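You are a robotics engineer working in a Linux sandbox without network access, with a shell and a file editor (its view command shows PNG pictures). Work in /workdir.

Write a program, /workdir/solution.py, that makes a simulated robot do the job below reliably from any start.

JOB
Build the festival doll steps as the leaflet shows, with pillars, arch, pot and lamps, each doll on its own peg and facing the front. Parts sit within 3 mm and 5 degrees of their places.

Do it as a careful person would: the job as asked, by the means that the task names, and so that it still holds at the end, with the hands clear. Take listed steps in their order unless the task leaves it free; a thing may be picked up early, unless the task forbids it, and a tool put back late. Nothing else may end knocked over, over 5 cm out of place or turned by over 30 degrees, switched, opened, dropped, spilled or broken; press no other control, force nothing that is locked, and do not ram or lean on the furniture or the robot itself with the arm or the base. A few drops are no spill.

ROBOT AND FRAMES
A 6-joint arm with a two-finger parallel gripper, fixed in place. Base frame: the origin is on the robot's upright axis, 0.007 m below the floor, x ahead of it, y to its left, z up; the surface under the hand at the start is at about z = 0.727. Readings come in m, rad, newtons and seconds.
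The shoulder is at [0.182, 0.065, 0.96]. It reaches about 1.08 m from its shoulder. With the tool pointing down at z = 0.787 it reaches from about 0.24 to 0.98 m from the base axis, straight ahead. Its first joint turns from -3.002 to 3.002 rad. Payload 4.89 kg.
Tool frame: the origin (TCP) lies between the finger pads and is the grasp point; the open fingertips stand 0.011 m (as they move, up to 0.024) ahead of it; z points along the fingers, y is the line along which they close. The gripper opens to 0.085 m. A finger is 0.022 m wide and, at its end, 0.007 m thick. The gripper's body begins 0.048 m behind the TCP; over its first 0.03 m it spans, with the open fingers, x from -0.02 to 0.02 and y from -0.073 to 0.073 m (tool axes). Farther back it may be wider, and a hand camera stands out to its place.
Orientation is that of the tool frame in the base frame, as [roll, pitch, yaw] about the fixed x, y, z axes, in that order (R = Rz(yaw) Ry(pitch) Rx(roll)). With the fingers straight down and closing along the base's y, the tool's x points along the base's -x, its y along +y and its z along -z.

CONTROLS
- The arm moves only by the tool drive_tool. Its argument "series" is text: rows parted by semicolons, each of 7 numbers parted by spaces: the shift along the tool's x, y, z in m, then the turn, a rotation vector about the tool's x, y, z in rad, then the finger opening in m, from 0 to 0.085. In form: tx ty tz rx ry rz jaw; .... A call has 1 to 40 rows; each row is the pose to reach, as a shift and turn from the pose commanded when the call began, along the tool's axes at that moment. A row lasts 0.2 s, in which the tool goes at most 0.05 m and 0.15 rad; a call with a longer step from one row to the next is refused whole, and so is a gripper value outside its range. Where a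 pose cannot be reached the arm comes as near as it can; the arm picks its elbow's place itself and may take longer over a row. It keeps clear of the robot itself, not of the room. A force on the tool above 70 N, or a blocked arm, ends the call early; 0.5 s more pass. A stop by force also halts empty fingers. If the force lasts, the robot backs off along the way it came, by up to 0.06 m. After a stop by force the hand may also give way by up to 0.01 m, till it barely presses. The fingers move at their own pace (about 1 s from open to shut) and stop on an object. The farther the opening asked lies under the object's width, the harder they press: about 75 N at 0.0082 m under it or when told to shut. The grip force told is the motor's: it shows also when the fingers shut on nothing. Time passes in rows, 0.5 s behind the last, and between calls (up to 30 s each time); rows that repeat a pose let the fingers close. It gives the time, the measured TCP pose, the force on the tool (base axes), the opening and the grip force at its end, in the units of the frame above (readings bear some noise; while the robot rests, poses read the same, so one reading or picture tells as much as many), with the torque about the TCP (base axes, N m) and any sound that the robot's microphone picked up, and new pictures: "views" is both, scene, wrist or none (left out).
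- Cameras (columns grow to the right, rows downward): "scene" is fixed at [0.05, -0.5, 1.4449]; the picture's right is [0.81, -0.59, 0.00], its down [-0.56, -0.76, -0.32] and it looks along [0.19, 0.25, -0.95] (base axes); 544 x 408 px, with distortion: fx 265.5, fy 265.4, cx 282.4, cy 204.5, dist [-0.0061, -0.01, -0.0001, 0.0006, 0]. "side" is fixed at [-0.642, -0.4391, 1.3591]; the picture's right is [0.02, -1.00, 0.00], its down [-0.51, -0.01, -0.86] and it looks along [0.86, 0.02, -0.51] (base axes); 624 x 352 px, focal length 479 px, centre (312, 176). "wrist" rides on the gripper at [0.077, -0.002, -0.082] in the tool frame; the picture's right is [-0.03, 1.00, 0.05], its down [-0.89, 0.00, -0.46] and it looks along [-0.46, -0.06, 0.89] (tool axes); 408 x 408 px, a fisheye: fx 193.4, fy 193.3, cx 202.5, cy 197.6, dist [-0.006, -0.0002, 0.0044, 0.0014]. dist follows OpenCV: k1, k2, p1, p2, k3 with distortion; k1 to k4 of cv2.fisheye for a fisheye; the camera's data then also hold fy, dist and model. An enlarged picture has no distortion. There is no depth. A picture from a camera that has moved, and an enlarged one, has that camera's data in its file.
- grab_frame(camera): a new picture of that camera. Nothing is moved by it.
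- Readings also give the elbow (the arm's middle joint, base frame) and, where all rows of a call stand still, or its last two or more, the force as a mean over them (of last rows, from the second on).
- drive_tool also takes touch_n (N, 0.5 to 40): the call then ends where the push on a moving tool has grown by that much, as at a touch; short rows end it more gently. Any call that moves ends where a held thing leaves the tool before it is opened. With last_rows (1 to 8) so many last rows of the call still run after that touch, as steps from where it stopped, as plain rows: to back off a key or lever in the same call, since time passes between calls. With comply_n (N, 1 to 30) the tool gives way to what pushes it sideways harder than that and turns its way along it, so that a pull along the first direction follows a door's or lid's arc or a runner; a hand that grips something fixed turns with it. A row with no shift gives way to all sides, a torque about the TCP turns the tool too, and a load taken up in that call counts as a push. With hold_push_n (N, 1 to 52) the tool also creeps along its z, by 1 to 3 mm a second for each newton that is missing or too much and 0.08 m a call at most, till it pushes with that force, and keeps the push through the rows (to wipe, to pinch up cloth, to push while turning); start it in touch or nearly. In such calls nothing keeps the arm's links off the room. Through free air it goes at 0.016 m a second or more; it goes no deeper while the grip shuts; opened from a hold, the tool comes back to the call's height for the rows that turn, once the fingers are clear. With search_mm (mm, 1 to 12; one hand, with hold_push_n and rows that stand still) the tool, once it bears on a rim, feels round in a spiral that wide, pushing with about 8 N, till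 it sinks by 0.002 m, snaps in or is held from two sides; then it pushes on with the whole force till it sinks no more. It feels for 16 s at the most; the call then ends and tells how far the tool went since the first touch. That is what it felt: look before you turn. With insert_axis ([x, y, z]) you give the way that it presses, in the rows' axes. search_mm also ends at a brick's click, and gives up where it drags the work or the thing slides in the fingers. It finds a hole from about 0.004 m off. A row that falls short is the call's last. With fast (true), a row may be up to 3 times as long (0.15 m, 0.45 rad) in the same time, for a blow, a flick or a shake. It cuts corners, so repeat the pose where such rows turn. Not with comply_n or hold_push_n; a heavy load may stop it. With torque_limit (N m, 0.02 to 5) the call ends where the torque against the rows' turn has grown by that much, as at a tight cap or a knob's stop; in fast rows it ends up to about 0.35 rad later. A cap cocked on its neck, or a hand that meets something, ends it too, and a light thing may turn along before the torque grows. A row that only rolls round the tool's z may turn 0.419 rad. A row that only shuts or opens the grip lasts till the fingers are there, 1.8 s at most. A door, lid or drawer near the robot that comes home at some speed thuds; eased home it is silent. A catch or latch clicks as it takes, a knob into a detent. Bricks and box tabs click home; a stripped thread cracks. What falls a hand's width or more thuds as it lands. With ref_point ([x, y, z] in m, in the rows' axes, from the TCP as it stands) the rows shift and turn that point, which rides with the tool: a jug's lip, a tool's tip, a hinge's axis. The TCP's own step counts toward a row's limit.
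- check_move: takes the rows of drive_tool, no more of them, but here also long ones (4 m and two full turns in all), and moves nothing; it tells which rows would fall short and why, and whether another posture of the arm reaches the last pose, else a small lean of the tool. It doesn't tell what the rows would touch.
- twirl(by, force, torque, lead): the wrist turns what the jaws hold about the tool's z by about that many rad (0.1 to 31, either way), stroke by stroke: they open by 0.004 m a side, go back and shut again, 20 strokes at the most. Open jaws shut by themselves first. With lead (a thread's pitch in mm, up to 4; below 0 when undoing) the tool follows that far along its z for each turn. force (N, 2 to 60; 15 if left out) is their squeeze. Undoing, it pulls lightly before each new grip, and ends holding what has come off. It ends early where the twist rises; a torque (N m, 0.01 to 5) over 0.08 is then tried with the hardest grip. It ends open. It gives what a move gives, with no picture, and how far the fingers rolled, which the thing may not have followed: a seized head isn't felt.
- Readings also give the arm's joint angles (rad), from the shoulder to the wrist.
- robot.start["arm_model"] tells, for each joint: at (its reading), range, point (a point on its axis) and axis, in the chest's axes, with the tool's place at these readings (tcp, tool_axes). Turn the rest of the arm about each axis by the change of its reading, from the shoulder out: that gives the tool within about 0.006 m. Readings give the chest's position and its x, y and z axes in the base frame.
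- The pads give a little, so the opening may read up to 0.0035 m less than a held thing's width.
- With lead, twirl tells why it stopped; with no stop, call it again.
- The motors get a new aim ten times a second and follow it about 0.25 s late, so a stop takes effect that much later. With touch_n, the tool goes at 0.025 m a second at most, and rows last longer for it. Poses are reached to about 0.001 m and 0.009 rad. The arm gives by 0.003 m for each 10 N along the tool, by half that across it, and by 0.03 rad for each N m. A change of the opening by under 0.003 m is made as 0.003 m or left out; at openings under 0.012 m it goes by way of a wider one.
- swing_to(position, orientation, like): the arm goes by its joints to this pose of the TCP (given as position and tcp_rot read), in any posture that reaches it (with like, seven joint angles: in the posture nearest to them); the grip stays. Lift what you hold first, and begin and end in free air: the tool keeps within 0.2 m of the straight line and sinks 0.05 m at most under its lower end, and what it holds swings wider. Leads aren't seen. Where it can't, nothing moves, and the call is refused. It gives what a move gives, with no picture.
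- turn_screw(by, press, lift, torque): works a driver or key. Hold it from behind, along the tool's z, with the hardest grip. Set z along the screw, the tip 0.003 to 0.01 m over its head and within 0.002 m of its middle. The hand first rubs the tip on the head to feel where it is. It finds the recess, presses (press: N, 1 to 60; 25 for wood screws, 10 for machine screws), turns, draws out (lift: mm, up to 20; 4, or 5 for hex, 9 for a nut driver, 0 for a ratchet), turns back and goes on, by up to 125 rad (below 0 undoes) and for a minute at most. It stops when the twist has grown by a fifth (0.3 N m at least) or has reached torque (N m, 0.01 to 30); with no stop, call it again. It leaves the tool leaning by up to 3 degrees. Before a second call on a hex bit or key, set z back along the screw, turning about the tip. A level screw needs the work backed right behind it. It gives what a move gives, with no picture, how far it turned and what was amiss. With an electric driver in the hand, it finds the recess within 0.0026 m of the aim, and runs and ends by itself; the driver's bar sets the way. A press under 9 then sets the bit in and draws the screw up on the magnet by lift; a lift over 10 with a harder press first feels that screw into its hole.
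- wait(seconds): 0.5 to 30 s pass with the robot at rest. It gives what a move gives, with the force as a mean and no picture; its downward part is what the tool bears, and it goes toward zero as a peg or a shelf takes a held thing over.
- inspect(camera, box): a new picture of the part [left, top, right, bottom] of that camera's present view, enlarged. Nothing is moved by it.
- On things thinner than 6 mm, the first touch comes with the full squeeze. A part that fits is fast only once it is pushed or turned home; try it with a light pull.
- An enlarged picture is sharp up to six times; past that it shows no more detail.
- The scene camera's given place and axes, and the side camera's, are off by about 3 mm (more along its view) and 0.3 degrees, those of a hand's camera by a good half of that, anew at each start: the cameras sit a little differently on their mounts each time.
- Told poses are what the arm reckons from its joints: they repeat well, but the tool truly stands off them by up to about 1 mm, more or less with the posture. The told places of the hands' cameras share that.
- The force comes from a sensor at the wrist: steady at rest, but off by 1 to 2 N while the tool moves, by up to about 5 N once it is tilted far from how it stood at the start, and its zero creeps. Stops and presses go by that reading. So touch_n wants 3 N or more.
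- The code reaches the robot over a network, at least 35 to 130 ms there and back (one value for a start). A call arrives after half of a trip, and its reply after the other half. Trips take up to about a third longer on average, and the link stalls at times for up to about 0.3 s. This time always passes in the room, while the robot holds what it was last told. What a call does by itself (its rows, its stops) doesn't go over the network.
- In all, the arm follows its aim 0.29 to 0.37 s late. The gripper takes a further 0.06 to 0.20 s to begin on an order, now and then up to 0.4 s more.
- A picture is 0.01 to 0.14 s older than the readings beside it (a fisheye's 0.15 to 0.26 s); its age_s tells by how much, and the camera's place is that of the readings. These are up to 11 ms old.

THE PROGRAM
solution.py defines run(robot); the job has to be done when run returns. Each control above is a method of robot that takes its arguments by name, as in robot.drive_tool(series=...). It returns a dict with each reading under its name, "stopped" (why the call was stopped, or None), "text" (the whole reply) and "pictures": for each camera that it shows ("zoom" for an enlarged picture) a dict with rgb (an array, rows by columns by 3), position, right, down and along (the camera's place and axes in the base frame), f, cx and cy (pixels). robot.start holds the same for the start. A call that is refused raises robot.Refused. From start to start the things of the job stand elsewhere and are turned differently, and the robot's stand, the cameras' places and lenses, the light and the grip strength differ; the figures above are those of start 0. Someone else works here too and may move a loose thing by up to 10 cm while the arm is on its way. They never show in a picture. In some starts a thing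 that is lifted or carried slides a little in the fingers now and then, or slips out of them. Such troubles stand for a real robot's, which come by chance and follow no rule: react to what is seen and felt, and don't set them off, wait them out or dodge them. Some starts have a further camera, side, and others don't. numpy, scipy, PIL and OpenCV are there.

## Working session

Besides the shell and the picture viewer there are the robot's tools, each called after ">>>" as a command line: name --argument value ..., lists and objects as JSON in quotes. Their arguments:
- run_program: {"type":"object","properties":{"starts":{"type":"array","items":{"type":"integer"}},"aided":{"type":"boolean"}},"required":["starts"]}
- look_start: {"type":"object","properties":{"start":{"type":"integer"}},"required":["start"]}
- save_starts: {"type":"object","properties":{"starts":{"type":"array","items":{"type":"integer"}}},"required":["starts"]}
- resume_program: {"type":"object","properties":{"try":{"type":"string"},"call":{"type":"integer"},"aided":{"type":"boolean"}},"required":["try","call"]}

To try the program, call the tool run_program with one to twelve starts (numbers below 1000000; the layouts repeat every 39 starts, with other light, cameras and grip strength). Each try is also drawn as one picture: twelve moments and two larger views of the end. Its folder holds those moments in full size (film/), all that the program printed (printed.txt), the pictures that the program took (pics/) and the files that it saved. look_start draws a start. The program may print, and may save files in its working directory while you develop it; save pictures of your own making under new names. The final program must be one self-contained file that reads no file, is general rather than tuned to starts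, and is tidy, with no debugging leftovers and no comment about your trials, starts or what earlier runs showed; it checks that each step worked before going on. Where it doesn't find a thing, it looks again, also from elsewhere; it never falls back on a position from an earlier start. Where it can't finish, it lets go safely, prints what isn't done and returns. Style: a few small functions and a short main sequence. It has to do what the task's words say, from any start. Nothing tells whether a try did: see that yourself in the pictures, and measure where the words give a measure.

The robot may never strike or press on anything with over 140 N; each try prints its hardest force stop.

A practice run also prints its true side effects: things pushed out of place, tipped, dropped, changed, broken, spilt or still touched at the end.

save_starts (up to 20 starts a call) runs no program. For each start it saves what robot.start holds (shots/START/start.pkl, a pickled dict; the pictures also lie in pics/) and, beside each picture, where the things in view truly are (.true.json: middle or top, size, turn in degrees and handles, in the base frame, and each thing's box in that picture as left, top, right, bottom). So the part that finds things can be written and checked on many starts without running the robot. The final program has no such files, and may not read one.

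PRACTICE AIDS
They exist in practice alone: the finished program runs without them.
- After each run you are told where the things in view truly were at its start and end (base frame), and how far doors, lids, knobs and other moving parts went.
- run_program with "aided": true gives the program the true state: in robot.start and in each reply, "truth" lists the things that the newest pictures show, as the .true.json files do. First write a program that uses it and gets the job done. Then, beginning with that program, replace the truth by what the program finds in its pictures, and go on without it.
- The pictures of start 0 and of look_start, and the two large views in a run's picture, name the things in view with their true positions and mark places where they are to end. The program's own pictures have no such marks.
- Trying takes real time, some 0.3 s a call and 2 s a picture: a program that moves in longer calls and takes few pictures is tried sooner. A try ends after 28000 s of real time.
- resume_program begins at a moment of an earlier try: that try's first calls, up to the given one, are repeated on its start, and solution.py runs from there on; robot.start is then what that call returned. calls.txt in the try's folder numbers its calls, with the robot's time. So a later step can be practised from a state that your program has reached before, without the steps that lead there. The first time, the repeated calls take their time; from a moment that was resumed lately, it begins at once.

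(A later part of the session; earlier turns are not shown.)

View /workdir/runs/059_start223/film.png

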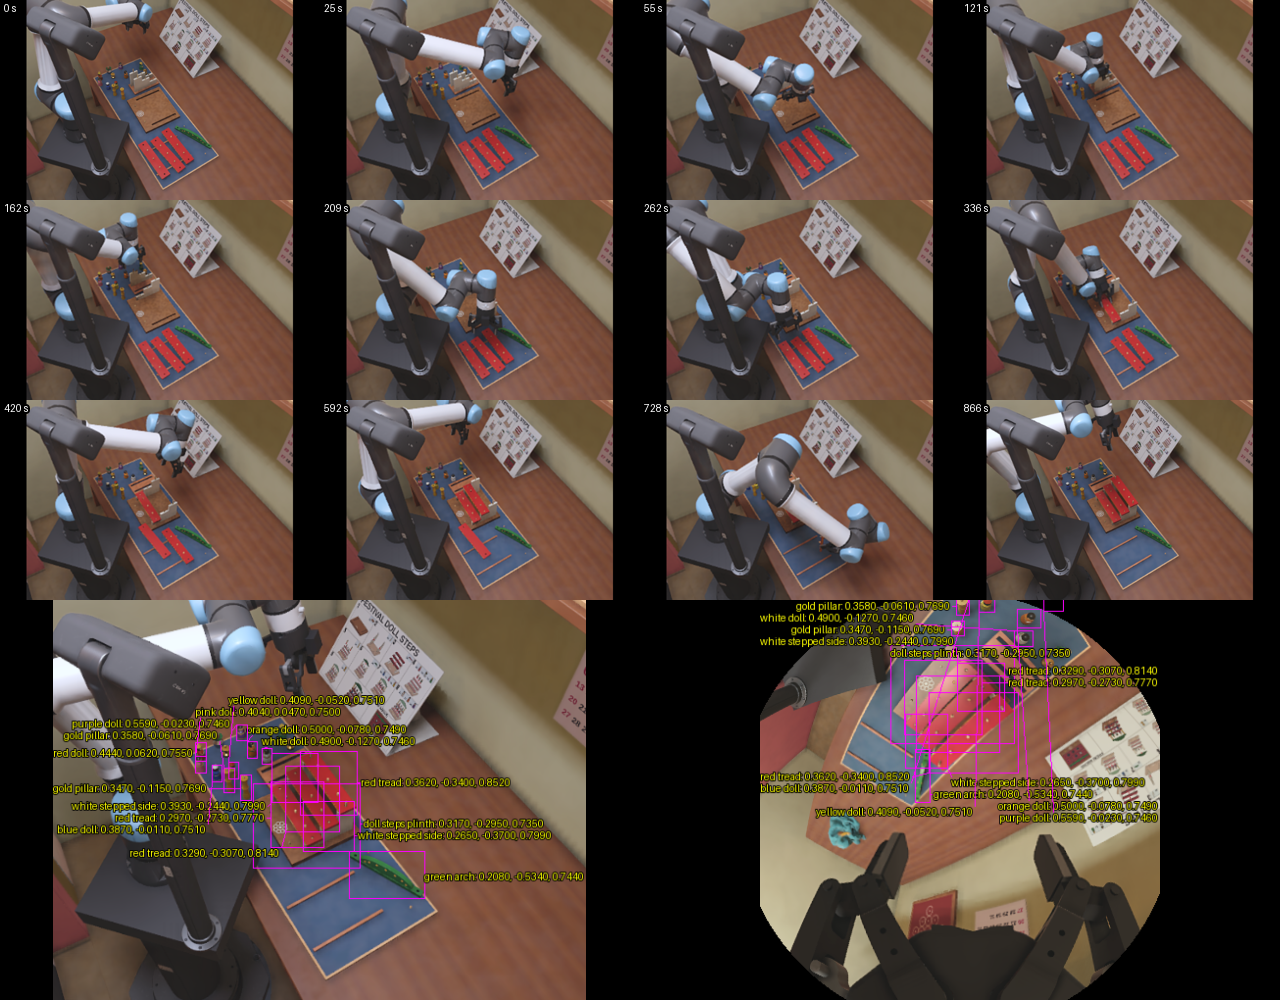

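```bash
cd /workdir && sh mk.sh final && awk 'length>120' solution.py; wc -l solution.py; python3 -m pyflakes solution.py 2>&1 | head; cp solution.py final_060.py; cp -r src src_060; cat src/d_see.py src/e_find.py
```

```text
1520 solution.py
python3.13: No module named pyflakes
# ---------------------------------------------------------------- fitting models to pictures

class Body:
    """A shape at a pose; size is the metres that one of the shape's units measures."""

    def __init__(self, shape, T=None, size=MM):
        self.shape, self.T, self.size = shape, T, size

    def outer(self, points):
        return apply(self.T, np.asarray(points) * self.size)

    def inner(self, points):
        return apply(inverse(self.T), points) / self.size

    def hides(self, points, eye):
        return self.shape.hides(self.inner(points), self.inner(eye))


class View:
    """An enlarged (pinhole) picture; lens holds the corrections to the camera's told place, axes and focus."""

    def __init__(self, picture, lens=None, hand=None):
        self.rgb = cv2.GaussianBlur(picture["rgb"].astype(np.float32), (0, 0), 0.7)
        self.told = np.eye(4)
        axes = np.stack([picture[k] for k in ("right", "down", "along")], 1)
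        self.told[:3, :3], self.told[:3, 3] = Rotation.from_matrix(axes).as_matrix(), picture["position"]
        self.told_f, self.centre, self.hand = picture["f"], np.array([picture["cx"], picture["cy"]]) - 0.5, hand
        self.correct(np.zeros(7) if lens is None else lens)

    def correct(self, lens):
        self.T = self.told @ moved(np.eye(4), lens[:3], lens[3:6])
        self.f, self.eye = self.told_f * (1 + lens[6]), self.T[:3, 3]

    def project(self, points):
        c = (points - self.eye) @ self.T[:3, :3]
        return self.centre + self.f * c[..., :2] / np.maximum(c[..., 2:], 1e-3)

    def shows(self, points, others=()):
        uv = self.project(points)
        seen = ((uv > 3) & (uv < np.array(self.rgb.shape[1::-1]) - 4)).all(-1)
        for body in [*others, self.hand]:
            if body is not None and seen.any():
                seen[seen] = ~body.hides(points[seen], self.eye)
        return seen


def sample(image, uv):
    """The image's values at an array of pixel positions."""
    flat = np.asarray(uv, np.float32).reshape(-1, 2)
    rows = np.pad(flat, ((0, 1024 - len(flat) % 1024), (0, 0))).reshape(-1, 1024, 2)
    out = cv2.remap(image, rows, None, cv2.INTER_LINEAR, borderMode=cv2.BORDER_REPLICATE)
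    return out.reshape(-1, *image.shape[2:])[:len(flat)].reshape(*np.shape(uv)[:-1], *image.shape[2:])


def edges_across(view, uv, normal, reach):
    """For each point, the places along its normal (in pixels) where the colour jumps, and how plainly."""
    steps = np.arange(-reach - 2, reach + 3)
    line = uv[:, None] + steps[:, None] * normal[:, None]
    along = normal[:, None, ::-1] * [1, -1]
    colour = sum(sample(view.rgb, line + k * along) for k in (-1.5, 0, 1.5)) / 3
    jump = norm(colour[:, 2:] - colour[:, :-2], axis=-1)
    a, b, c = jump[:, :-2], jump[:, 1:-1], jump[:, 2:]
    peak = (b > a) & (b >= c)
    contrast = b / (colour[:, 2:-2].max(-1) + 40)
    places = steps[2:-2] + peak * 0.5 * (c - a) / np.maximum(2 * b - a - c, 1e-6)
    return places, peak * contrast ** 2 / (contrast ** 2 + 0.08 ** 2)


class Traces:
    """A body's visible edges in one view, with the picture's edges beside them (in m)."""

    def __init__(self, body, view, others, reach):
        points, tangents = body.shape.edges(body.inner(view.eye))
        seen = view.shows(body.outer(points), others)
        self.view, self.points = view, points[seen]
        there = body.outer(self.points)
        self.uv = view.project(there)
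        self.normal = unit(view.project(body.outer(self.points + tangents[seen])) - self.uv)[:, ::-1] * [1, -1]
        self.pixel = ((there - view.eye) @ view.T[:3, 2]) ** 2 / norm(there - view.eye, axis=1) / view.f
        if len(there):
            pixels = int(np.clip(reach / np.median(self.pixel), 3, 60))
            places, self.plain = edges_across(view, self.uv, self.normal, pixels)
            self.places = places * self.pixel[:, None]

    def shifts(self, body):
        return ((self.view.project(body.outer(self.points)) - self.uv) * self.normal).sum(1) * self.pixel

    def pull(self, shifts, slack):
        """Where the nearby edges draw each point, and how surely (0 to 1)."""
        slack = np.maximum(slack, 0.6 * self.pixel)[:, None]
        w = self.plain * np.exp(-0.5 * ((self.places - shifts[:, None]) / slack) ** 2)
        total = w.sum(1) + 1e-12
        return (w * self.places).sum(1) / total, 1.25 * total / (total + 0.25)


def agreement(body, view, others):
    """The share of the body's edges that the view shows, in which edges of a rare direction count more."""
    traces = Traces(body, view, others, MM)
    if len(traces.points) < 25:
        return 0.0
    weights = (1 + ((traces.normal @ traces.normal.T) ** 8).sum(1)) ** -0.5
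    return np.average(traces.pull(np.zeros(len(weights)), 0.25 * MM)[1], weights=weights)


def leeway(across, up, tip, turn):
    """A spread for fit, from mm and degrees."""
    return [across * MM, across * MM, up * MM, tip * DEG, tip * DEG, turn * DEG]


def fit(body, views, spread, reach=4 * MM, others=(), lens=None):
    """Lays the body's edges on those in the views and returns the share of them that are there.

    spread tells how far each figure may be off: x, y, z and three turns in the body's axes, then, when
    the camera is being calibrated, the body's size and the seven figures of the lens.
    """
    spread = np.array(spread, float)
    spread[5] *= bool(body.shape.boxes)
    T, size, first_lens = body.T, body.size, np.copy(lens)
    free = np.eye(len(spread))[spread > 0] * spread

    def take(x):
        d = x @ free
        body.T = T @ moved(np.eye(4), d[:3], d[3:6])
        if lens is not None:
            body.size, lens[:] = size * (1 + d[6]), first_lens + d[7:]
            for view in views:
                view.correct(lens)

    x, sure = np.zeros(len(free)), [0.0]
    for wide, narrow in ((reach / 2, reach / 6), (reach / 5, 0.3 * MM), (0.4 * MM, 0.25 * MM)):
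        traces = [t for t in (Traces(body, view, others, 2.5 * wide) for view in views) if len(t.points)]
        if sum(len(t.points) for t in traces) < 25:
            return 0.0
        slopes = []
        for step in np.eye(len(x)) * 0.01:
            take(x + step)
            slopes.append([t.shifts(body) / 0.01 for t in traces])
        slopes = [np.stack(s, 1) for s in zip(*slopes)]
        J, dx = np.vstack(slopes), np.zeros(len(x))
        for slack in np.geomspace(wide, narrow, 10):
            goal, sure = map(np.concatenate, zip(*(t.pull(s @ dx, slack) for t, s in zip(traces, slopes))))
            JW = J.T * sure / (2.5 * slack) ** 2
            dx = np.linalg.solve(JW @ J + np.eye(len(x)), JW @ goal - x)
        x = x + dx
        take(x)
    return float(np.mean(sure))


# ---------------------------------------------------------------- finding things

TABLE_Z, MAT, KIT_SIZE = 0.73, np.array([0.77, 0.32]), 0.96 * MM
PALETTE = {
    "red": (128, 47, 51), "green": (48, 88, 54), "blue": (44, 58, 94), "yellow": (125, 98, 46),
    "pink": (124, 65, 88), "orange": (128, 65, 47), "white": (160, 148, 140), "purple": (77, 52, 90),
    "gold": (145, 112, 58), "brass": (160, 130, 75), "silver": (125, 112, 105), "mirror": (58, 62, 80),
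    "leaf": (50, 100, 65), "bud": (120, 82, 56), "head": (52, 46, 44), "ivory": (145, 122, 105),
    "scarlet": (160, 66, 62), "wood": (160, 116, 85)}


def tone(rgb):
    """Two hues and the brightness, on a log scale."""
    c = np.log(np.asarray(rgb, np.float32) + 12)
    return np.stack([c[..., 0] - c[..., 1], c[..., 2] - c[..., 1], c.max(-1)], -1)


def mat_likeness(rgb):
    red, blue, _ = np.moveaxis(tone(rgb), -1, 0)
    return np.clip((blue - red) / 0.2, 0, 1) * (red < 0.08) * (blue > -0.05)


def likeness(rgb, wanted):
    """How like the wanted colours these are, from 0 to 1."""
    off = (tone(rgb) - tone(wanted)) / (0.2, 0.24, 0.5)
    return 1 / (1 + (off ** 2).sum(-1) / 6) ** 3


def seen_colours(body, views, others):
    """The colours that the views show on the body where it faces them, and the names of its own colours there."""
    points, normals, names = body.shape.skin
    colours, named = [np.empty((0, 3))], [names[:0]]
    for view in views:
        eye = body.inner(view.eye)
        seen = (unit(eye - points) * normals).sum(1) > 0.3
        seen[seen] = ~body.shape.hides(points[seen], eye) & view.shows(body.outer(points[seen]), others)
        if seen.any():
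            colours.append(sample(view.rgb, view.project(body.outer(points[seen]))))
            named.append(names[seen])
    return np.vstack(colours), np.concatenate(named)


def colour_match(part, views, others):
    colours, names = seen_colours(part, views, others)
    return sum(likeness(colours[names == name], part.palette[name]).sum() for name in set(names)) / (len(names) + 1)


def squared_slopes(rgb):
    """The picture's slopes as complex numbers, squared so that an edge counts alike whichever side is lighter."""
    return ((cv2.Sobel(rgb, -1, 1, 0) + 1j * cv2.Sobel(rgb, -1, 0, 1)) ** 2).sum(-1)


class Survey:
    """A patch of the table, seen in some views, in which shapes are sought at all places and turns."""

    def __init__(self, views, T, extent, cell=1.5 * MM):
        self.views, self.T, self.cell, self.fields = views, T, cell, {}
        x, y = np.meshgrid(*(np.arange(-e / 2, e / 2, cell) for e in extent))
        self.grid = apply(T, np.stack([x, y, 0 * x], -1)).astype(np.float32)
        self.padded = [fft.next_fast_len(n + 64) for n in x.shape]

    def mean(self, height, measure):
        """A measure of the pictures as they look from above at a height, averaged over the views."""
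        points, total, count = self.grid + np.float32(height * UP), 0, 0
        for view in self.views:
            seen = view.shows(points[::4, ::4]).repeat(4, 0).repeat(4, 1)[:len(points), :points.shape[1]]
            total, count = total + seen * measure(sample(view.rgb, view.project(points))), count + seen
        return total / np.maximum(count, 1)

    def bare_spots(self):
        """Points where the mat is bare, and how far round each it is so."""
        bare = ndimage.median_filter(self.mean(0, mat_likeness), 3) > 0.3
        radius = ndimage.distance_transform_edt(bare)[::10, ::10] * self.cell
        return self.grid[::10, ::10][radius > 0.022], radius[radius > 0.022]

    def field(self, level):
        """The spectrum of the edge directions at a height in mm."""
        def directions(rgb):
            g = squared_slopes(rgb) / (4 * (rgb.mean(-1) + 50)) ** 2
            return g / (abs(g) + 0.12 ** 2)

        if level not in self.fields:
            self.fields[level] = fft.fft2(self.mean(level * MM, directions).astype(np.complex64), self.padded)
        return self.fields[level]

    def sweep(self, body, rest, yaws, count):
        """The likeliest poses of a body that lies as rest tells."""
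        lying = Body(body.shape, rest, body.size)
        points, tangents = body.shape.edges(lying.inner(100 * UP))
        points, tangents = lying.outer(points), tangents @ rest[:3, :3].T
        level = abs(tangents[:, 2]) < 0.6
        spot, way = points[level, :2] @ [1, 1j] / self.cell, unit(tangents[level, :2]) @ [1j, -1]
        heights = np.round(points[level, 2] / (4 * MM)) * 4
        rows, columns = self.grid.shape[:2]
        best, turn = np.zeros((2, rows, columns), np.float32)
        for yaw in yaws:
            at, spectrum = np.round(spot * np.exp(1j * yaw)), 0
            for height in np.unique(heights):
                stencil, k = np.zeros(self.padded, np.complex64), heights == height
                np.add.at(stencil, (at[k].imag.astype(int), at[k].real.astype(int)), way[k] ** 2 * np.exp(2j * yaw))
                spectrum = spectrum + self.field(height) * fft.fft2(stencil).conj()
            score = fft.ifft2(spectrum).real[:rows, :columns] / len(spot)
            turn[score > best], best = yaw, np.maximum(best, score)
        skin, _, names = body.shape.skin
        height, wanted = lying.outer(skin[names == body.shape.colour])[:, 2].mean(), body.palette[body.shape.colour]
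        colour = ndimage.uniform_filter(self.mean(height, lambda rgb: likeness(rgb, wanted)), 15)
        peaks = np.argwhere((best == ndimage.maximum_filter(best, int(0.02 / self.cell))) & (best > 0.05))
        peaks = sorted(map(tuple, peaks), key=lambda k: -best[k] * (colour[k] + 0.1))[:count]
        return [pose(self.grid[k], heading(self.T) + turn[k]) @ rest for k in peaks]


class Clues:
    """What in one view may belong to a lost body: its colour, and the edges that no known thing accounts for."""

    def __init__(self, body, view, others):
        edges = cv2.Canny(np.uint8(110 * np.log1p(view.rgb / 30)), 20, 40, L2gradient=True)
        for known in others:
            for uv in Traces(known, view, [b for b in others if b is not known], MM).uv.round().astype(int):
                cv2.circle(edges, uv.tolist(), 2, 0, -1)
        slant = np.angle(-squared_slopes(view.rgb))
        gaps = [cv2.distanceTransform(np.uint8((edges == 0) | (abs(wrap(slant - k * np.pi / 4)) > 0.7)), cv2.DIST_L2, 3)
                for k in range(8)]
        self.view, self.gaps = view, np.pad(gaps, ((0, 0), (1, 1), (1, 1)), constant_values=99)
        self.colour = np.pad(cv2.blur(likeness(view.rgb, body.palette[body.shape.colour]), (7, 7)), 1)
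        skin, _, names = body.shape.skin
        spots, middle = skin[names == body.shape.colour], body.shape.box.mean(0)
        self.spots = (spots[::len(spots) // 11] - middle) * 0.8 * body.size
        self.bits = (body.shape.aspects - middle) * body.size

    def rate(self, R, middles, blur):
        """How well the body would fit at each of many turns and places."""
        sight = (((self.view.eye - middles)[:, None] @ R)[:, 0] @ SIGHTS.T).argmax(1)
        points = np.hstack([self.bits[sight], np.broadcast_to(self.spots, (len(R), *self.spots.shape))])
        uv = self.view.project(points @ R.transpose(0, 2, 1) + middles[:, None])
        du, dv = np.moveaxis(uv[:, 40:80] - uv[:, :40], -1, 0)
        u, v = np.moveaxis(np.clip(uv + 1.5, 0, np.array(self.colour.shape[::-1]) - 1).astype(int), -1, 0)
        way = np.round(np.arctan2(dv, du) * 8 / np.pi).astype(int)
        along, across = (1 / (1 + (self.gaps[(way + k) % 8, v[:, :40], u[:, :40]] / blur) ** 2) for k in (0, 4))
        return (along - across / 2).mean(1) * (0.2 + self.colour[v[:, 80:], u[:, 80:]].mean(1))


def hunt(body, views, others, ground, count=64000):
    """The likeliest poses of a body that may lie anyhow on these points: chance poses, bettered and thinned out."""
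    rng, clues = np.random.default_rng(), [Clues(body, view, others) for view in views]
    middle, (x, y, z) = body.shape.box.mean(0), np.ptp(body.shape.box, axis=0) * body.size / 2

    def rate(R, middles, blur):
        return np.concatenate([sum(c.rate(R[k:k + 1000], middles[k:k + 1000], blur) for c in clues)
                               for k in range(0, len(R), 1000)])

    R = Rotation.random(count, rng).as_matrix()
    height = (R[:, 2] @ (middle - body.shape.corners).T).max(1) * body.size
    low = np.argsort(height)[(count * rng.random(count) ** 3).astype(int)]
    R, middles = R[low], rng.choice(ground, count) + height[low, None] * UP
    for keep, blur in ((2000, 1), (1200, 0.7), (800, 0.5), (500, 0.3), (300, 0.2)):
        blur *= 10 if body.shape.boxes else 6
        scores = rate(R, middles, blur)
        for _ in range(20):
            order = np.argsort(-scores)
            kinds = np.hstack([middles / 0.015, R[..., 2] * 1.5, R[..., 0] * bool(body.shape.boxes)]).round()
            best = order[np.sort(np.unique(kinds[order] @ rng.random(9), return_index=True)[1])[:keep]]
            shift, turn = rng.normal(size=(2, len(best), 3)) * rng.random((2, len(best), 1)) * blur * MM
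            new = (R[best] @ Rotation.from_rotvec(1.5 * turn / np.hypot((y, x, x), (z, z, y))).as_matrix(),
                   middles[best] + shift)
            old = R[best], middles[best], scores[best]
            R, middles, scores = map(np.concatenate, zip(old, (*new, rate(*new, blur))))
    found = []
    for k in np.argsort(-scores):
        near = [j for j in found if norm(middles[k] - middles[j]) < 0.015]
        if len(near) < 4 and all(norm(R[k, :, 2] - R[j, :, 2]) > 0.5 for j in near):
            found.append(k)
    return [moved(pose(middles[k]), turn=Rotation.from_matrix(R[k]).as_rotvec()) @ pose(-middle * body.size)
            for k in found[:24]]


def find_mat(views):
    """The rough pose of the blue mat, with x along it."""
    survey = Survey(views, pose((0.3, 0, TABLE_Z)), (1.8, 2.2), 0.01)
    blue = survey.mean(0, mat_likeness).astype(np.float32)
    y, x = np.mgrid[-0.5:0.505:0.01, -0.5:0.505:0.01]
    found = []
    for yaw in np.arange(0, np.pi, 2 * DEG):
        p = (x + 1j * y) * np.exp(-1j * yaw)
        out = np.maximum(abs(p.real) - MAT[0] / 2, abs(p.imag) - MAT[1] / 2)
        inside, around = (out < 0) & (out > -0.07), (out > 0) & (out < 0.04)
        score = cv2.filter2D(blue, -1, inside / inside.sum() - around / around.sum(), borderType=cv2.BORDER_CONSTANT)
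        found.append((score.max(), pose(survey.grid.reshape(-1, 3)[score.argmax()], yaw)))
    return max(found, key=lambda f: f[0])[1]


def find_facing(doll, views, others):
    """Turns a doll's pose about its axis so that its face and eyes match the views."""
    radius = 9.4
    yaw, z = np.meshgrid(np.arange(0, 360, 0.25) * DEG, np.arange(-2.5, 4.9, 0.25))
    arc, head = abs(wrap(yaw)) * radius, toward(yaw) * np.sqrt(radius ** 2 - z ** 2)[..., None] + UP * z[..., None]
    face = np.clip(np.min([13 - arc, 4.15 - z, np.hypot(arc - 3.85, z - 0.5) - 1.3], 0) / 0.4, -1, 1)
    score, points = np.zeros(yaw.shape[1]), head + UP * doll.shape.head
    for view in views:
        twin = Body(doll.shape, doll.T, doll.size)
        fit(twin, [view], leeway(0.5, 0, 1, 0), MM, others)
        weight = np.maximum((unit(twin.inner(view.eye) - points) * unit(head)).sum(-1) - 0.35, 0)
        weight *= view.shows(twin.outer(points), others)
        if weight.any():
            light = tone(sample(view.rgb, view.project(twin.outer(points))))[..., 2]
            skin = np.clip((light - np.percentile(light[weight > 0], 4) - 0.4) / 0.3, -1, 1) * weight
            score += fft.irfft((fft.rfft(skin) * fft.rfft(face).conj()).sum(0))
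    doll.T = doll.T @ pose(yaw=yaw[0, score.argmax()])
```

>>> run_program --starts '[245,246,247,248,249,250,251,252,253,254,255,256]'

```text
start 245: the program ran to its end; ended at 1130 s after 746 calls; force stops 0; side effects: none; picture: runs/060_start245/film.png
truly, at the start (base frame, m): doll steps plinth middle [0.458, -0.344, 0.735], turned -139.0 degrees; white stepped side middle [0.597, -0.277, 0.797], turned 44.0 degrees; white stepped side middle [0.633, -0.243, 0.797], turned 44.0 degrees; red tread middle [0.113, -0.428, 0.739], turned -149.0 degrees; red tread middle [0.186, -0.482, 0.739], turned 38.0 degrees; red tread middle [0.243, -0.537, 0.739], turned -133.0 degrees; gold pillar middle [0.502, -0.148, 0.77], turned 126.0 degrees; gold pillar middle [0.497, -0.095, 0.77], turned 162.0 degrees; green arch middle [0.31, -0.612, 0.745], turned 35.0 degrees; white doll middle [0.634, -0.07, 0.746], turned 119.0 degrees; orange doll middle [0.543, -0.05, 0.749], turned 115.0 degrees; purple doll middle [0.64, -0.194, 0.746], turned -28.0 degrees; blue doll middle [0.719, -0.238, 0.752], turned 138.0 degrees; pink doll middle [0.579, -0.028, 0.75], turned 109.0 degrees; yellow doll middle [0.733, -0.097, 0.752], turned 93.0 degrees; red doll middle [0.603, -0.125, 0.756], turned 110.0 degrees
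truly, at the end (base frame, m): doll steps plinth middle [0.458, -0.344, 0.735], turned -139.0 degrees; white stepped side middle [0.398, -0.419, 0.803], turned -139.0 degrees; white stepped side middle [0.541, -0.295, 0.803], turned -139.0 degrees; red tread middle [0.47, -0.357, 0.819], turned -139.0 degrees; red tread middle [0.437, -0.32, 0.779], turned 41.0 degrees; red tread middle [0.502, -0.395, 0.859], turned -139.0 degrees; gold pillar middle [0.431, -0.457, 0.908], turned 92.0 degrees; gold pillar middle [0.573, -0.333, 0.908], turned 138.0 degrees; green arch middle [0.502, -0.395, 0.97], turned 41.0 degrees; white doll middle [0.478, -0.284, 0.804], turned -139.0 degrees; orange doll middle [0.438, -0.32, 0.807], turned -138.0 degrees; purple doll middle [0.396, -0.356, 0.804], turned -138.0 degrees; blue doll middle [0.511, -0.322, 0.849], turned -139.0 degrees; pink doll middle [0.47, -0.358, 0.848], turned -139.0 degrees; yellow doll middle [0.428, -0.393, 0.849], turned -140.0 degrees; red doll middle [0.543, -0.358, 0.893], turned -139.0 degrees
The doll steps are built.

start 246: the program ran to its end; ended at 1323 s after 815 calls; force stops 0; side effects: none; picture: runs/060_start246/film.png
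truly, at the start (base frame, m): doll steps plinth middle [0.392, -0.326, 0.749], turned -126.0 degrees; white stepped side middle [0.555, -0.237, 0.811], turned 48.0 degrees; white stepped side middle [0.588, -0.2, 0.811], turned 48.0 degrees; red tread middle [0.106, -0.433, 0.753], turned 57.0 degrees; red tread middle [0.169, -0.47, 0.753], turned 51.0 degrees; red tread middle [0.243, -0.524, 0.753], turned 59.0 degrees; gold pillar middle [0.431, -0.116, 0.784], turned -82.0 degrees; gold pillar middle [0.421, -0.069, 0.784], turned 112.0 degrees; green arch middle [0.297, -0.591, 0.759], turned 48.0 degrees; white doll middle [0.553, 0.067, 0.761], turned -92.0 degrees; orange doll middle [0.517, 0.015, 0.764], turned -10.0 degrees; purple doll middle [0.583, -0.151, 0.761], turned 119.0 degrees; blue doll middle [0.672, -0.216, 0.766], turned -154.0 degrees; pink doll middle [0.585, -0.059, 0.765], turned 29.0 degrees; yellow doll middle [0.622, -0.092, 0.766], turned -158.0 degrees; red doll middle [0.69, -0.179, 0.77], turned -32.0 degrees
truly, at the end (base frame, m): doll steps plinth middle [0.392, -0.326, 0.749], turned -126.0 degrees; white stepped side middle [0.35, -0.413, 0.816], turned -126.0 degrees; white stepped side middle [0.462, -0.261, 0.816], turned -126.0 degrees; red tread middle [0.366, -0.308, 0.793], turned 54.0 degrees; red tread middle [0.446, -0.367, 0.872], turned 54.0 degrees; red tread middle [0.406, -0.337, 0.832], turned 54.0 degrees; gold pillar middle [0.502, -0.291, 0.921], turned -102.0 degrees; gold pillar middle [0.391, -0.442, 0.921], turned 77.0 degrees; green arch middle [0.447, -0.366, 0.983], turned 53.0 degrees; white doll middle [0.399, -0.265, 0.818], turned -127.0 degrees; orange doll middle [0.366, -0.309,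 0.821], turned -127.0 degrees; purple doll middle [0.334, -0.353, 0.818], turned -126.0 degrees; blue doll middle [0.438, -0.294, 0.863], turned -126.0 degrees; pink doll middle [0.406, -0.337, 0.862], turned -126.0 degrees; yellow doll middle [0.374, -0.382, 0.863], turned -126.0 degrees; red doll middle [0.479, -0.323, 0.906], turned -125.0 degrees
The doll steps are built.

start 247: the program ran to its end; ended at 1239 s after 799 calls; force stops 0; side effects: none; picture: runs/060_start247/film.png
truly, at the start (base frame, m): doll steps plinth middle [0.467, -0.293, 0.749], turned -127.0 degrees; white stepped side middle [0.607, -0.213, 0.81], turned 44.0 degrees; white stepped side middle [0.642, -0.179, 0.81], turned 44.0 degrees; red tread middle [0.156, -0.37, 0.753], turned 44.0 degrees; red tread middle [0.213, -0.411, 0.753], turned 47.0 degrees; red tread middle [0.257, -0.456, 0.753], turned 48.0 degrees; gold pillar middle [0.486, -0.109, 0.784], turned -173.0 degrees; gold pillar middle [0.507, -0.062, 0.784], turned -119.0 degrees; green arch middle [0.304, -0.535, 0.759], turned 42.0 degrees; white doll middle [0.652, 0.038, 0.76], turned -170.0 degrees; orange doll middle [0.594, 0.074, 0.763], turned 124.0 degrees; purple doll middle [0.561, 0.045, 0.76], turned -64.0 degrees; blue doll middle [0.715, -0.042, 0.765], turned 90.0 degrees; pink doll middle [0.733, -0.176, 0.764], turned 1.0 degrees; yellow doll middle [0.697, -0.11, 0.765], turned -54.0 degrees; red doll middle [0.628, -0.039, 0.769], turned 18.0 degrees
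truly, at the end (base frame, m): doll steps plinth middle [0.467, -0.293, 0.749], turned -127.0 degrees; white stepped side middle [0.538, -0.229, 0.816], turned -127.0 degrees; white stepped side middle [0.425, -0.378, 0.816], turned -127.0 degrees; red tread middle [0.443, -0.274, 0.792], turned 53.0 degrees; red tread middle [0.482, -0.304, 0.832], turned 53.0 degrees; red tread middle [0.521, -0.334, 0.871], turned 53.0 degrees; gold pillar middle [0.464, -0.407, 0.92], turned 166.0 degrees; gold pillar middle [0.577, -0.259, 0.92], turned -130.0 degrees; green arch middle [0.521, -0.334, 0.981], turned 53.0 degrees; white doll middle [0.475, -0.231, 0.817], turned -128.0 degrees; orange doll middle [0.442, -0.274, 0.82], turned -127.0 degrees; purple doll middle [0.41, -0.316, 0.817], turned -128.0 degrees; blue doll middle [0.514, -0.26, 0.862], turned -127.0 degrees; pink doll middle [0.481, -0.304, 0.861], turned -127.0 degrees; yellow doll middle [0.449, -0.346, 0.862], turned -127.0 degrees; red doll middle [0.553, -0.291, 0.905], turned -127.0 degrees
The doll steps are built.

start 248: the program ran to its end; ended at 1226 s after 801 calls; force stops 0; side effects: none; picture: runs/060_start248/film.png
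truly, at the start (base frame, m): doll steps plinth middle [0.333, -0.332, 0.747], turned -119.0 degrees; white stepped side middle [0.48, -0.254, 0.806], turned 46.0 degrees; white stepped side middle [0.512, -0.22, 0.806], turned 46.0 degrees; red tread middle [0.054, -0.431, 0.751], turned 49.0 degrees; red tread middle [0.115, -0.482, 0.751], turned 46.0 degrees; red tread middle [0.159, -0.522, 0.751], turned 46.0 degrees; gold pillar middle [0.356, -0.141, 0.781], turned -138.0 degrees; gold pillar middle [0.38, -0.078, 0.781], turned 29.0 degrees; green arch middle [0.231, -0.577, 0.757], turned 62.0 degrees; white doll middle [0.621, -0.153, 0.758], turned -75.0 degrees; orange doll middle [0.478, 0.031, 0.761], turned -164.0 degrees; purple doll middle [0.516, -0.179, 0.758], turned 55.0 degrees; blue doll middle [0.581, -0.225, 0.763], turned 0.0 degrees; pink doll middle [0.388, -0.041, 0.762], turned 136.0 degrees; yellow doll middle [0.466, -0.121, 0.763], turned -23.0 degrees; red doll middle [0.447, 0.007, 0.767], turned -99.0 degrees
truly, at the end (base frame, m): doll steps plinth middle [0.333, -0.332, 0.747], turned -119.0 degrees; white stepped side middle [0.304, -0.419, 0.811], turned -119.0 degrees; white stepped side middle [0.391, -0.262, 0.811], turned -119.0 degrees; red tread middle [0.305, -0.318, 0.789], turned 61.0 degrees; red tread middle [0.348, -0.341, 0.827], turned 61.0 degrees; red tread middle [0.389, -0.363, 0.864], turned 61.0 degrees; gold pillar middle [0.432, -0.285, 0.911], turned -134.0 degrees; gold pillar middle [0.345, -0.443, 0.911], turned 4.0 degrees; green arch middle [0.389, -0.364, 0.97], turned 61.0 degrees; white doll middle [0.33, -0.272, 0.813], turned -121.0 degrees; orange doll middle [0.305, -0.318, 0.816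], turned -119.0 degrees; purple doll middle [0.28, -0.363, 0.813], turned -120.0 degrees; blue doll middle [0.373, -0.295, 0.856], turned -119.0 degrees; pink doll middle [0.348, -0.34, 0.854], turned -119.0 degrees; yellow doll middle [0.323, -0.387, 0.856], turned -120.0 degrees; red doll middle [0.413, -0.318, 0.897], turned -120.0 degrees
The doll steps are built.

start 249: the program ran to its end; ended at 1355 s after 843 calls; force stops 0; side effects: none; picture: runs/060_start249/film.png
truly, at the start (base frame, m): doll steps plinth middle [0.46, -0.295, 0.748], turned -144.0 degrees; white stepped side middle [0.594, -0.189, 0.808], turned 50.0 degrees; white stepped side middle [0.625, -0.152, 0.808], turned 50.0 degrees; red tread middle [0.152, -0.374, 0.752], turned 67.0 degrees; red tread middle [0.232, -0.423, 0.752], turned 53.0 degrees; red tread middle [0.296, -0.488, 0.752], turned 65.0 degrees; gold pillar middle [0.483, -0.075, 0.782], turned -163.0 degrees; gold pillar middle [0.478, -0.038, 0.782], turned -38.0 degrees; green arch middle [0.348, -0.541, 0.757], turned 50.0 degrees; white doll middle [0.65, 0.03, 0.759], turned -161.0 degrees; orange doll middle [0.595, 0.081, 0.762], turned 174.0 degrees; purple doll middle [0.683, -0.012, 0.759], turned -76.0 degrees; blue doll middle [0.542, 0.063, 0.764], turned 113.0 degrees; pink doll middle [0.631, -0.084, 0.763], turned -123.0 degrees; yellow doll middle [0.682, -0.127, 0.764], turned 9.0 degrees; red doll middle [0.506, 0.038, 0.768], turned 14.0 degrees
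truly, at the end (base frame, m): doll steps plinth middle [0.46, -0.295, 0.748], turned -144.0 degrees; white stepped side middle [0.395, -0.363, 0.814], turned -144.0 degrees; white stepped side middle [0.545, -0.255, 0.814], turned -144.0 degrees; red tread middle [0.442, -0.271, 0.79], turned -144.0 degrees; red tread middle [0.47, -0.31, 0.829], turned -144.0 degrees; red tread middle [0.499, -0.349, 0.868], turned -144.0 degrees; gold pillar middle [0.573, -0.295, 0.916], turned -168.0 degrees; gold pillar middle [0.424, -0.403, 0.916], turned -83.0 degrees; green arch middle [0.498, -0.349, 0.977], turned -144.0 degrees; white doll middle [0.486, -0.239, 0.815], turned -144.0 degrees; orange doll middle [0.442, -0.271, 0.818], turned -145.0 degrees; purple doll middle [0.399, -0.302, 0.815], turned -144.0 degrees; blue doll middle [0.514, -0.279, 0.859], turned -145.0 degrees; pink doll middle [0.47, -0.31, 0.858], turned -144.0 degrees; yellow doll middle [0.427, -0.34, 0.859], turned -145.0 degrees; red doll middle [0.542, -0.318, 0.902], turned -144.0 degrees
Trying again: the purple is not in the fingers
Trying again: the purple is not where it was
The doll steps are built.

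start 250: the program ran to its end; ended at 1290 s after 850 calls; force stops 0; side effects: none; picture: runs/060_start250/film.png
truly, at the start (base frame, m): doll steps plinth middle [0.429, 0.033, 0.74], turned -87.0 degrees; white stepped side middle [0.476, 0.189, 0.8], turned 87.0 degrees; white stepped side middle [0.478, 0.238, 0.8], turned 87.0 degrees; red tread middle [0.256, -0.233, 0.743], turned 87.0 degrees; red tread middle [0.337, -0.254, 0.743], turned 89.0 degrees; red tread middle [0.427, -0.232, 0.743], turned 95.0 degrees; gold pillar middle [0.327, 0.171, 0.774], turned -99.0 degrees; gold pillar middle [0.286, 0.23, 0.774], turned -115.0 degrees; green arch middle [0.521, -0.226, 0.749], turned 82.0 degrees; white doll middle [0.428, 0.283, 0.751], turned 13.0 degrees; orange doll middle [0.304, 0.396, 0.754], turned 32.0 degrees; purple doll middle [0.522, 0.362, 0.751], turned -44.0 degrees; blue doll middle [0.361, 0.36, 0.756], turned -51.0 degrees; pink doll middle [0.278, 0.333, 0.755], turned 57.0 degrees; yellow doll middle [0.433, 0.366, 0.756], turned 117.0 degrees; red doll middle [0.37, 0.308, 0.76], turned -103.0 degrees
truly, at the end (base frame, m): doll steps plinth middle [0.428, 0.033, 0.74], turned -87.0 degrees; white stepped side middle [0.449, -0.059, 0.806], turned -87.0 degrees; white stepped side middle [0.442, 0.127, 0.806], turned -87.0 degrees; red tread middle [0.397, 0.032, 0.783], turned 92.0 degrees; red tread middle [0.494, 0.036, 0.861], turned 92.0 degrees; red tread middle [0.446, 0.034, 0.822], turned 92.0 degrees; gold pillar middle [0.499, -0.056, 0.91], turned -135.0 degrees; gold pillar middle [0.491, 0.13, 0.91], turned -128.0 degrees; green arch middle [0.495, 0.037, 0.971], turned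 93.0 degrees; white doll middle [0.394, 0.086, 0.808], turned -87.0 degrees; orange doll middle [0.397, 0.032, 0.811], turned -87.0 degrees; purple doll middle [0.4, -0.022, 0.808], turned -86.0 degrees; blue doll middle [0.443, 0.088, 0.852], turned -87.0 degrees; pink doll middle [0.446, 0.034, 0.851], turned -86.0 degrees; yellow doll middle [0.449, -0.02, 0.852], turned -88.0 degrees; red doll middle [0.491, 0.09, 0.895], turned -88.0 degrees
The doll steps are built.

start 251: the program ran to its end; ended at 1477 s after 932 calls; force stops 0; side effects: none; picture: runs/060_start251/film.png
truly, at the start (base frame, m): doll steps plinth middle [0.37, -0.313, 0.734], turned -134.0 degrees; white stepped side middle [0.532, -0.254, 0.792], turned 42.0 degrees; white stepped side middle [0.567, -0.222, 0.792], turned 42.0 degrees; red tread middle [0.042, -0.43, 0.737], turned -149.0 degrees; red tread middle [0.156, -0.438, 0.737], turned 41.0 degrees; red tread middle [0.194, -0.495, 0.737], turned 42.0 degrees; gold pillar middle [0.406, -0.136, 0.767], turned 7.0 degrees; gold pillar middle [0.454, -0.104, 0.767], turned 2.0 degrees; green arch middle [0.179, -0.589, 0.743], turned -161.0 degrees; white doll middle [0.566, -0.001, 0.744], turned -99.0 degrees; orange doll middle [0.519, -0.018, 0.747], turned -140.0 degrees; purple doll middle [0.647, -0.087, 0.744], turned 157.0 degrees; blue doll middle [0.632, -0.22, 0.749], turned -22.0 degrees; pink doll middle [0.561, -0.163, 0.748], turned 43.0 degrees; yellow doll middle [0.48, -0.025, 0.749], turned 151.0 degrees; red doll middle [0.607, -0.115, 0.753], turned -67.0 degrees
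truly, at the end (base frame, m): doll steps plinth middle [0.37, -0.313, 0.734], turned -134.0 degrees; white stepped side middle [0.32, -0.389, 0.798], turned -134.0 degrees; white stepped side middle [0.444, -0.26, 0.798], turned -134.0 degrees; red tread middle [0.382, -0.325, 0.813], turned -134.0 degrees; red tread middle [0.348, -0.292, 0.775], turned 46.0 degrees; red tread middle [0.415, -0.357, 0.85], turned 46.0 degrees; gold pillar middle [0.477, -0.292, 0.897], turned -8.0 degrees; gold pillar middle [0.355, -0.422, 0.897], turned -34.0 degrees; green arch middle [0.417, -0.357, 0.955], turned -134.0 degrees; white doll middle [0.384, -0.255, 0.799], turned -133.0 degrees; orange doll middle [0.348, -0.293, 0.802], turned -133.0 degrees; purple doll middle [0.312, -0.329, 0.799], turned -134.0 degrees; blue doll middle [0.418, -0.288, 0.841], turned -133.0 degrees; pink doll middle [0.381, -0.324, 0.84], turned -133.0 degrees; yellow doll middle [0.346, -0.361, 0.841], turned -134.0 degrees; red doll middle [0.495, -0.359, 0.74], turned 49.0 degrees
Trying again: the orange is not in the fingers
Trying again: the orange is not where it was
Trying again: the red is not where it was
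Trying again: there is no room to take the red
Trying again: there is no room to take the red
Not finished: there is no room to take the red. Not in place: red

start 252: the program ran to its end; ended at 1182 s after 774 calls; force stops 0; side effects: none; picture: runs/060_start252/film.png
truly, at the start (base frame, m): doll steps plinth middle [0.376, -0.355, 0.75], turned -135.0 degrees; white stepped side middle [0.516, -0.275, 0.812], turned 43.0 degrees; white stepped side middle [0.552, -0.242, 0.812], turned 43.0 degrees; red tread middle [0.032, -0.437, 0.754], turned 52.0 degrees; red tread middle [0.12, -0.455, 0.754], turned -138.0 degrees; red tread middle [0.176, -0.544, 0.754], turned -124.0 degrees; gold pillar middle [0.419, -0.139, 0.785], turned 102.0 degrees; gold pillar middle [0.399, -0.091, 0.785], turned 73.0 degrees; green arch middle [0.227, -0.601, 0.76], turned 43.0 degrees; white doll middle [0.576, -0.053, 0.762], turned -41.0 degrees; orange doll middle [0.439, -0.048, 0.765], turned 116.0 degrees; purple doll middle [0.523, 0.021, 0.762], turned 120.0 degrees; blue doll middle [0.642, -0.121, 0.767], turned 118.0 degrees; pink doll middle [0.471, -0.015, 0.766], turned 58.0 degrees; yellow doll middle [0.641, -0.181, 0.767], turned -4.0 degrees; red doll middle [0.554, -0.094, 0.771], turned -23.0 degrees
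truly, at the end (base frame, m): doll steps plinth middle [0.376, -0.355, 0.75], turned -134.0 degrees; white stepped side middle [0.322, -0.434, 0.817], turned -135.0 degrees; white stepped side middle [0.454, -0.3, 0.817], turned -135.0 degrees; red tread middle [0.424, -0.402, 0.873], turned 45.0 degrees; red tread middle [0.352, -0.333, 0.794], turned -134.0 degrees; red tread middle [0.388, -0.367, 0.833], turned -135.0 degrees; gold pillar middle [0.488, -0.335, 0.921], turned 95.0 degrees; gold pillar middle [0.358, -0.468, 0.921], turned 35.0 degrees; green arch middle [0.423, -0.402, 0.983], turned 45.0 degrees; white doll middle [0.39, -0.294, 0.819], turned -135.0 degrees; orange doll middle [0.352, -0.333, 0.822], turned -135.0 degrees; purple doll middle [0.315, -0.372, 0.819], turned -134.0 degrees; blue doll middle [0.426, -0.329, 0.864], turned -134.0 degrees; pink doll middle [0.389, -0.367, 0.862], turned -134.0 degrees; yellow doll middle [0.349, -0.406, 0.864], turned -134.0 degrees; red doll middle [0.461, -0.364, 0.907], turned -134.0 degrees
The doll steps are built.

start 253: the program ran to its end; ended at 1210 s after 792 calls; force stops 0; side effects: none; picture: runs/060_start253/film.png
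truly, at the start (base frame, m): doll steps plinth middle [0.299, -0.315, 0.739], turned -148.0 degrees; white stepped side middle [0.457, -0.202, 0.8], turned 49.0 degrees; white stepped side middle [0.489, -0.165, 0.8], turned 49.0 degrees; red tread middle [0.022, -0.4, 0.743], turned 46.0 degrees; red tread middle [0.086, -0.448, 0.743], turned 46.0 degrees; red tread middle [0.125, -0.518, 0.743], turned 45.0 degrees; gold pillar middle [0.329, -0.118, 0.774], turned -107.0 degrees; gold pillar middle [0.327, -0.056, 0.774], turned -137.0 degrees; green arch middle [0.212, -0.568, 0.749], turned -147.0 degrees; white doll middle [0.58, -0.031, 0.751], turned 69.0 degrees; orange doll middle [0.385, 0.002, 0.754], turned -128.0 degrees; purple doll middle [0.521, 0.032, 0.751], turned -68.0 degrees; blue doll middle [0.48, 0.006, 0.756], turned -147.0 degrees; pink doll middle [0.415, 0.06, 0.755], turned -143.0 degrees; yellow doll middle [0.485, -0.08, 0.756], turned 106.0 degrees; red doll middle [0.441, 0.092, 0.76], turned -31.0 degrees
truly, at the end (base frame, m): doll steps plinth middle [0.299, -0.314, 0.739], turned -148.0 degrees; white stepped side middle [0.387, -0.279, 0.806], turned -148.0 degrees; white stepped side middle [0.229, -0.379, 0.806], turned -148.0 degrees; red tread middle [0.281, -0.287, 0.783], turned 32.0 degrees; red tread middle [0.307, -0.329, 0.822], turned 32.0 degrees; red tread middle [0.334, -0.37, 0.861], turned 33.0 degrees; gold pillar middle [0.255, -0.421, 0.91], turned -133.0 degrees; gold pillar middle [0.414, -0.321, 0.91], turned -155.0 degrees; green arch middle [0.334, -0.372, 0.972], turned -147.0 degrees; white doll middle [0.327, -0.257, 0.808], turned -146.0 degrees; orange doll middle [0.281, -0.286, 0.811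], turned -147.0 degrees; purple doll middle [0.235, -0.315, 0.808], turned -148.0 degrees; blue doll middle [0.353, -0.299, 0.852], turned -148.0 degrees; pink doll middle [0.308, -0.328, 0.851], turned -148.0 degrees; yellow doll middle [0.262, -0.357, 0.852], turned -148.0 degrees; red doll middle [0.379, -0.341, 0.896], turned -148.0 degrees
The doll steps are built.

start 254: the program ran to its end; ended at 1263 s after 754 calls; force stops 0; side effects: none; picture: runs/060_start254/film.png
truly, at the start (base frame, m): doll steps plinth middle [0.323, -0.445, 0.742], turned -147.0 degrees; white stepped side middle [0.488, -0.363, 0.802], turned 40.0 degrees; white stepped side middle [0.525, -0.332, 0.802], turned 40.0 degrees; red tread middle [0.031, -0.471, 0.746], turned 41.0 degrees; red tread middle [0.083, -0.539, 0.746], turned 40.0 degrees; red tread middle [0.112, -0.608, 0.746], turned -148.0 degrees; gold pillar middle [0.387, -0.226, 0.777], turned 66.0 degrees; gold pillar middle [0.415, -0.2, 0.777], turned 91.0 degrees; green arch middle [0.184, -0.674, 0.752], turned -175.0 degrees; white doll middle [0.563, -0.125, 0.754], turned 7.0 degrees; orange doll middle [0.531, -0.081, 0.756], turned -108.0 degrees; purple doll middle [0.467, -0.104, 0.754], turned 40.0 degrees; blue doll middle [0.573, -0.241, 0.759], turned -163.0 degrees; pink doll middle [0.631, -0.312, 0.757], turned -62.0 degrees; yellow doll middle [0.519, -0.191, 0.759], turned 159.0 degrees; red doll middle [0.611, -0.228, 0.763], turned 136.0 degrees
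truly, at the end (base frame, m): doll steps plinth middle [0.323, -0.445, 0.742], turned -147.0 degrees; white stepped side middle [0.254, -0.508, 0.808], turned -147.0 degrees; white stepped side middle [0.409, -0.41, 0.808], turned -147.0 degrees; red tread middle [0.306, -0.418, 0.785], turned 32.0 degrees; red tread middle [0.332, -0.459, 0.823], turned 33.0 degrees; red tread middle [0.358, -0.5, 0.862], turned -148.0 degrees; gold pillar middle [0.435, -0.451, 0.91], turned 89.0 degrees; gold pillar middle [0.281, -0.549, 0.91], turned 63.0 degrees; green arch middle [0.358, -0.499, 0.97], turned -147.0 degrees; white doll middle [0.35, -0.389, 0.809], turned -148.0 degrees; orange doll middle [0.306, -0.418, 0.812], turned -147.0 degrees; purple doll middle [0.261, -0.447, 0.809], turned -147.0 degrees; blue doll middle [0.376, -0.431, 0.853], turned -147.0 degrees; pink doll middle [0.331, -0.459, 0.852], turned -150.0 degrees; yellow doll middle [0.287, -0.488, 0.853], turned -147.0 degrees; red doll middle [0.403, -0.471, 0.895], turned -147.0 degrees
The doll steps are built.

start 255: the program ran to its end; ended at 1164 s after 744 calls; force stops 0; side effects: none; picture: runs/060_start255/film.png
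truly, at the start (base frame, m): doll steps plinth middle [0.432, -0.376, 0.741], turned -139.0 degrees; white stepped side middle [0.553, -0.298, 0.799], turned 47.0 degrees; white stepped side middle [0.586, -0.264, 0.799], turned 47.0 degrees; red tread middle [0.096, -0.48, 0.745], turned -115.0 degrees; red tread middle [0.199, -0.511, 0.745], turned 39.0 degrees; red tread middle [0.225, -0.588, 0.745], turned 34.0 degrees; gold pillar middle [0.45, -0.187, 0.774], turned -42.0 degrees; gold pillar middle [0.438, -0.123, 0.774], turned 47.0 degrees; green arch middle [0.271, -0.663, 0.751], turned -123.0 degrees; white doll middle [0.587, -0.212, 0.752], turned 20.0 degrees; orange doll middle [0.557, -0.033, 0.755], turned 18.0 degrees; purple doll middle [0.51, -0.047, 0.752], turned 19.0 degrees; blue doll middle [0.522, -0.166, 0.757], turned -26.0 degrees; pink doll middle [0.486, -0.079, 0.756], turned -96.0 degrees; yellow doll middle [0.578, -0.101, 0.757], turned -54.0 degrees; red doll middle [0.638, -0.186, 0.761], turned -65.0 degrees
truly, at the end (base frame, m): doll steps plinth middle [0.432, -0.376, 0.741], turned -139.0 degrees; white stepped side middle [0.375, -0.447, 0.805], turned -139.0 degrees; white stepped side middle [0.51, -0.33, 0.805], turned -139.0 degrees; red tread middle [0.413, -0.353, 0.782], turned -139.0 degrees; red tread middle [0.473, -0.424, 0.857], turned 41.0 degrees; red tread middle [0.444, -0.388, 0.82], turned 41.0 degrees; gold pillar middle [0.541, -0.366, 0.904], turned -48.0 degrees; gold pillar middle [0.406, -0.482, 0.904], turned 12.0 degrees; green arch middle [0.474, -0.424, 0.962], turned -139.0 degrees; white doll middle [0.452, -0.319, 0.806], turned -140.0 degrees; orange doll middle [0.412, -0.353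, 0.809], turned -140.0 degrees; purple doll middle [0.374, -0.387, 0.806], turned -140.0 degrees; blue doll middle [0.482, -0.355, 0.849], turned -140.0 degrees; pink doll middle [0.444, -0.388, 0.848], turned -139.0 degrees; yellow doll middle [0.405, -0.423, 0.849], turned -140.0 degrees; red doll middle [0.512, -0.39, 0.89], turned -139.0 degrees
The doll steps are built.

start 256: the program ran to its end; ended at 1251 s after 793 calls; force stops 0; side effects: none; picture: runs/060_start256/film.png
truly, at the start (base frame, m): doll steps plinth middle [0.36, -0.339, 0.741], turned -137.0 degrees; white stepped side middle [0.525, -0.278, 0.799], turned 39.0 degrees; white stepped side middle [0.561, -0.248, 0.799], turned 39.0 degrees; red tread middle [0.064, -0.389, 0.744], turned 44.0 degrees; red tread middle [0.114, -0.453, 0.744], turned 35.0 degrees; red tread middle [0.162, -0.51, 0.744], turned 32.0 degrees; gold pillar middle [0.403, -0.155, 0.774], turned -138.0 degrees; gold pillar middle [0.457, -0.115, 0.774], turned 96.0 degrees; green arch middle [0.246, -0.552, 0.75], turned 21.0 degrees; white doll middle [0.618, -0.049, 0.752], turned 151.0 degrees; orange doll middle [0.59, -0.205, 0.754], turned -79.0 degrees; purple doll middle [0.511, -0.023, 0.752], turned 180.0 degrees; blue doll middle [0.517, -0.127, 0.756], turned -40.0 degrees; pink doll middle [0.626, -0.271, 0.755], turned -60.0 degrees; yellow doll middle [0.578, -0.109, 0.756], turned 11.0 degrees; red doll middle [0.565, 0.014, 0.76], turned 21.0 degrees
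truly, at the end (base frame, m): doll steps plinth middle [0.36, -0.339, 0.741], turned -137.0 degrees; white stepped side middle [0.437, -0.29, 0.805], turned -137.0 degrees; white stepped side middle [0.306, -0.413, 0.805], turned -137.0 degrees; red tread middle [0.34, -0.318, 0.782], turned 43.0 degrees; red tread middle [0.404, -0.386, 0.858], turned 43.0 degrees; red tread middle [0.372, -0.351, 0.82], turned 43.0 degrees; gold pillar middle [0.338, -0.448, 0.904], turned -176.0 degrees; gold pillar middle [0.469, -0.324, 0.904], turned 69.0 degrees; green arch middle [0.404, -0.387, 0.963], turned 43.0 degrees; white doll middle [0.377, -0.282, 0.806], turned -137.0 degrees; orange doll middle [0.339, -0.318, 0.809], turned -137.0 degrees; purple doll middle [0.302, -0.352, 0.806], turned -137.0 degrees; blue doll middle [0.41, -0.316, 0.849], turned -136.0 degrees; pink doll middle [0.372, -0.352, 0.848], turned -136.0 degrees; yellow doll middle [0.334, -0.387, 0.849], turned -137.0 degrees; red doll middle [0.443, -0.35, 0.89], turned -137.0 degrees
The doll steps are built.
```

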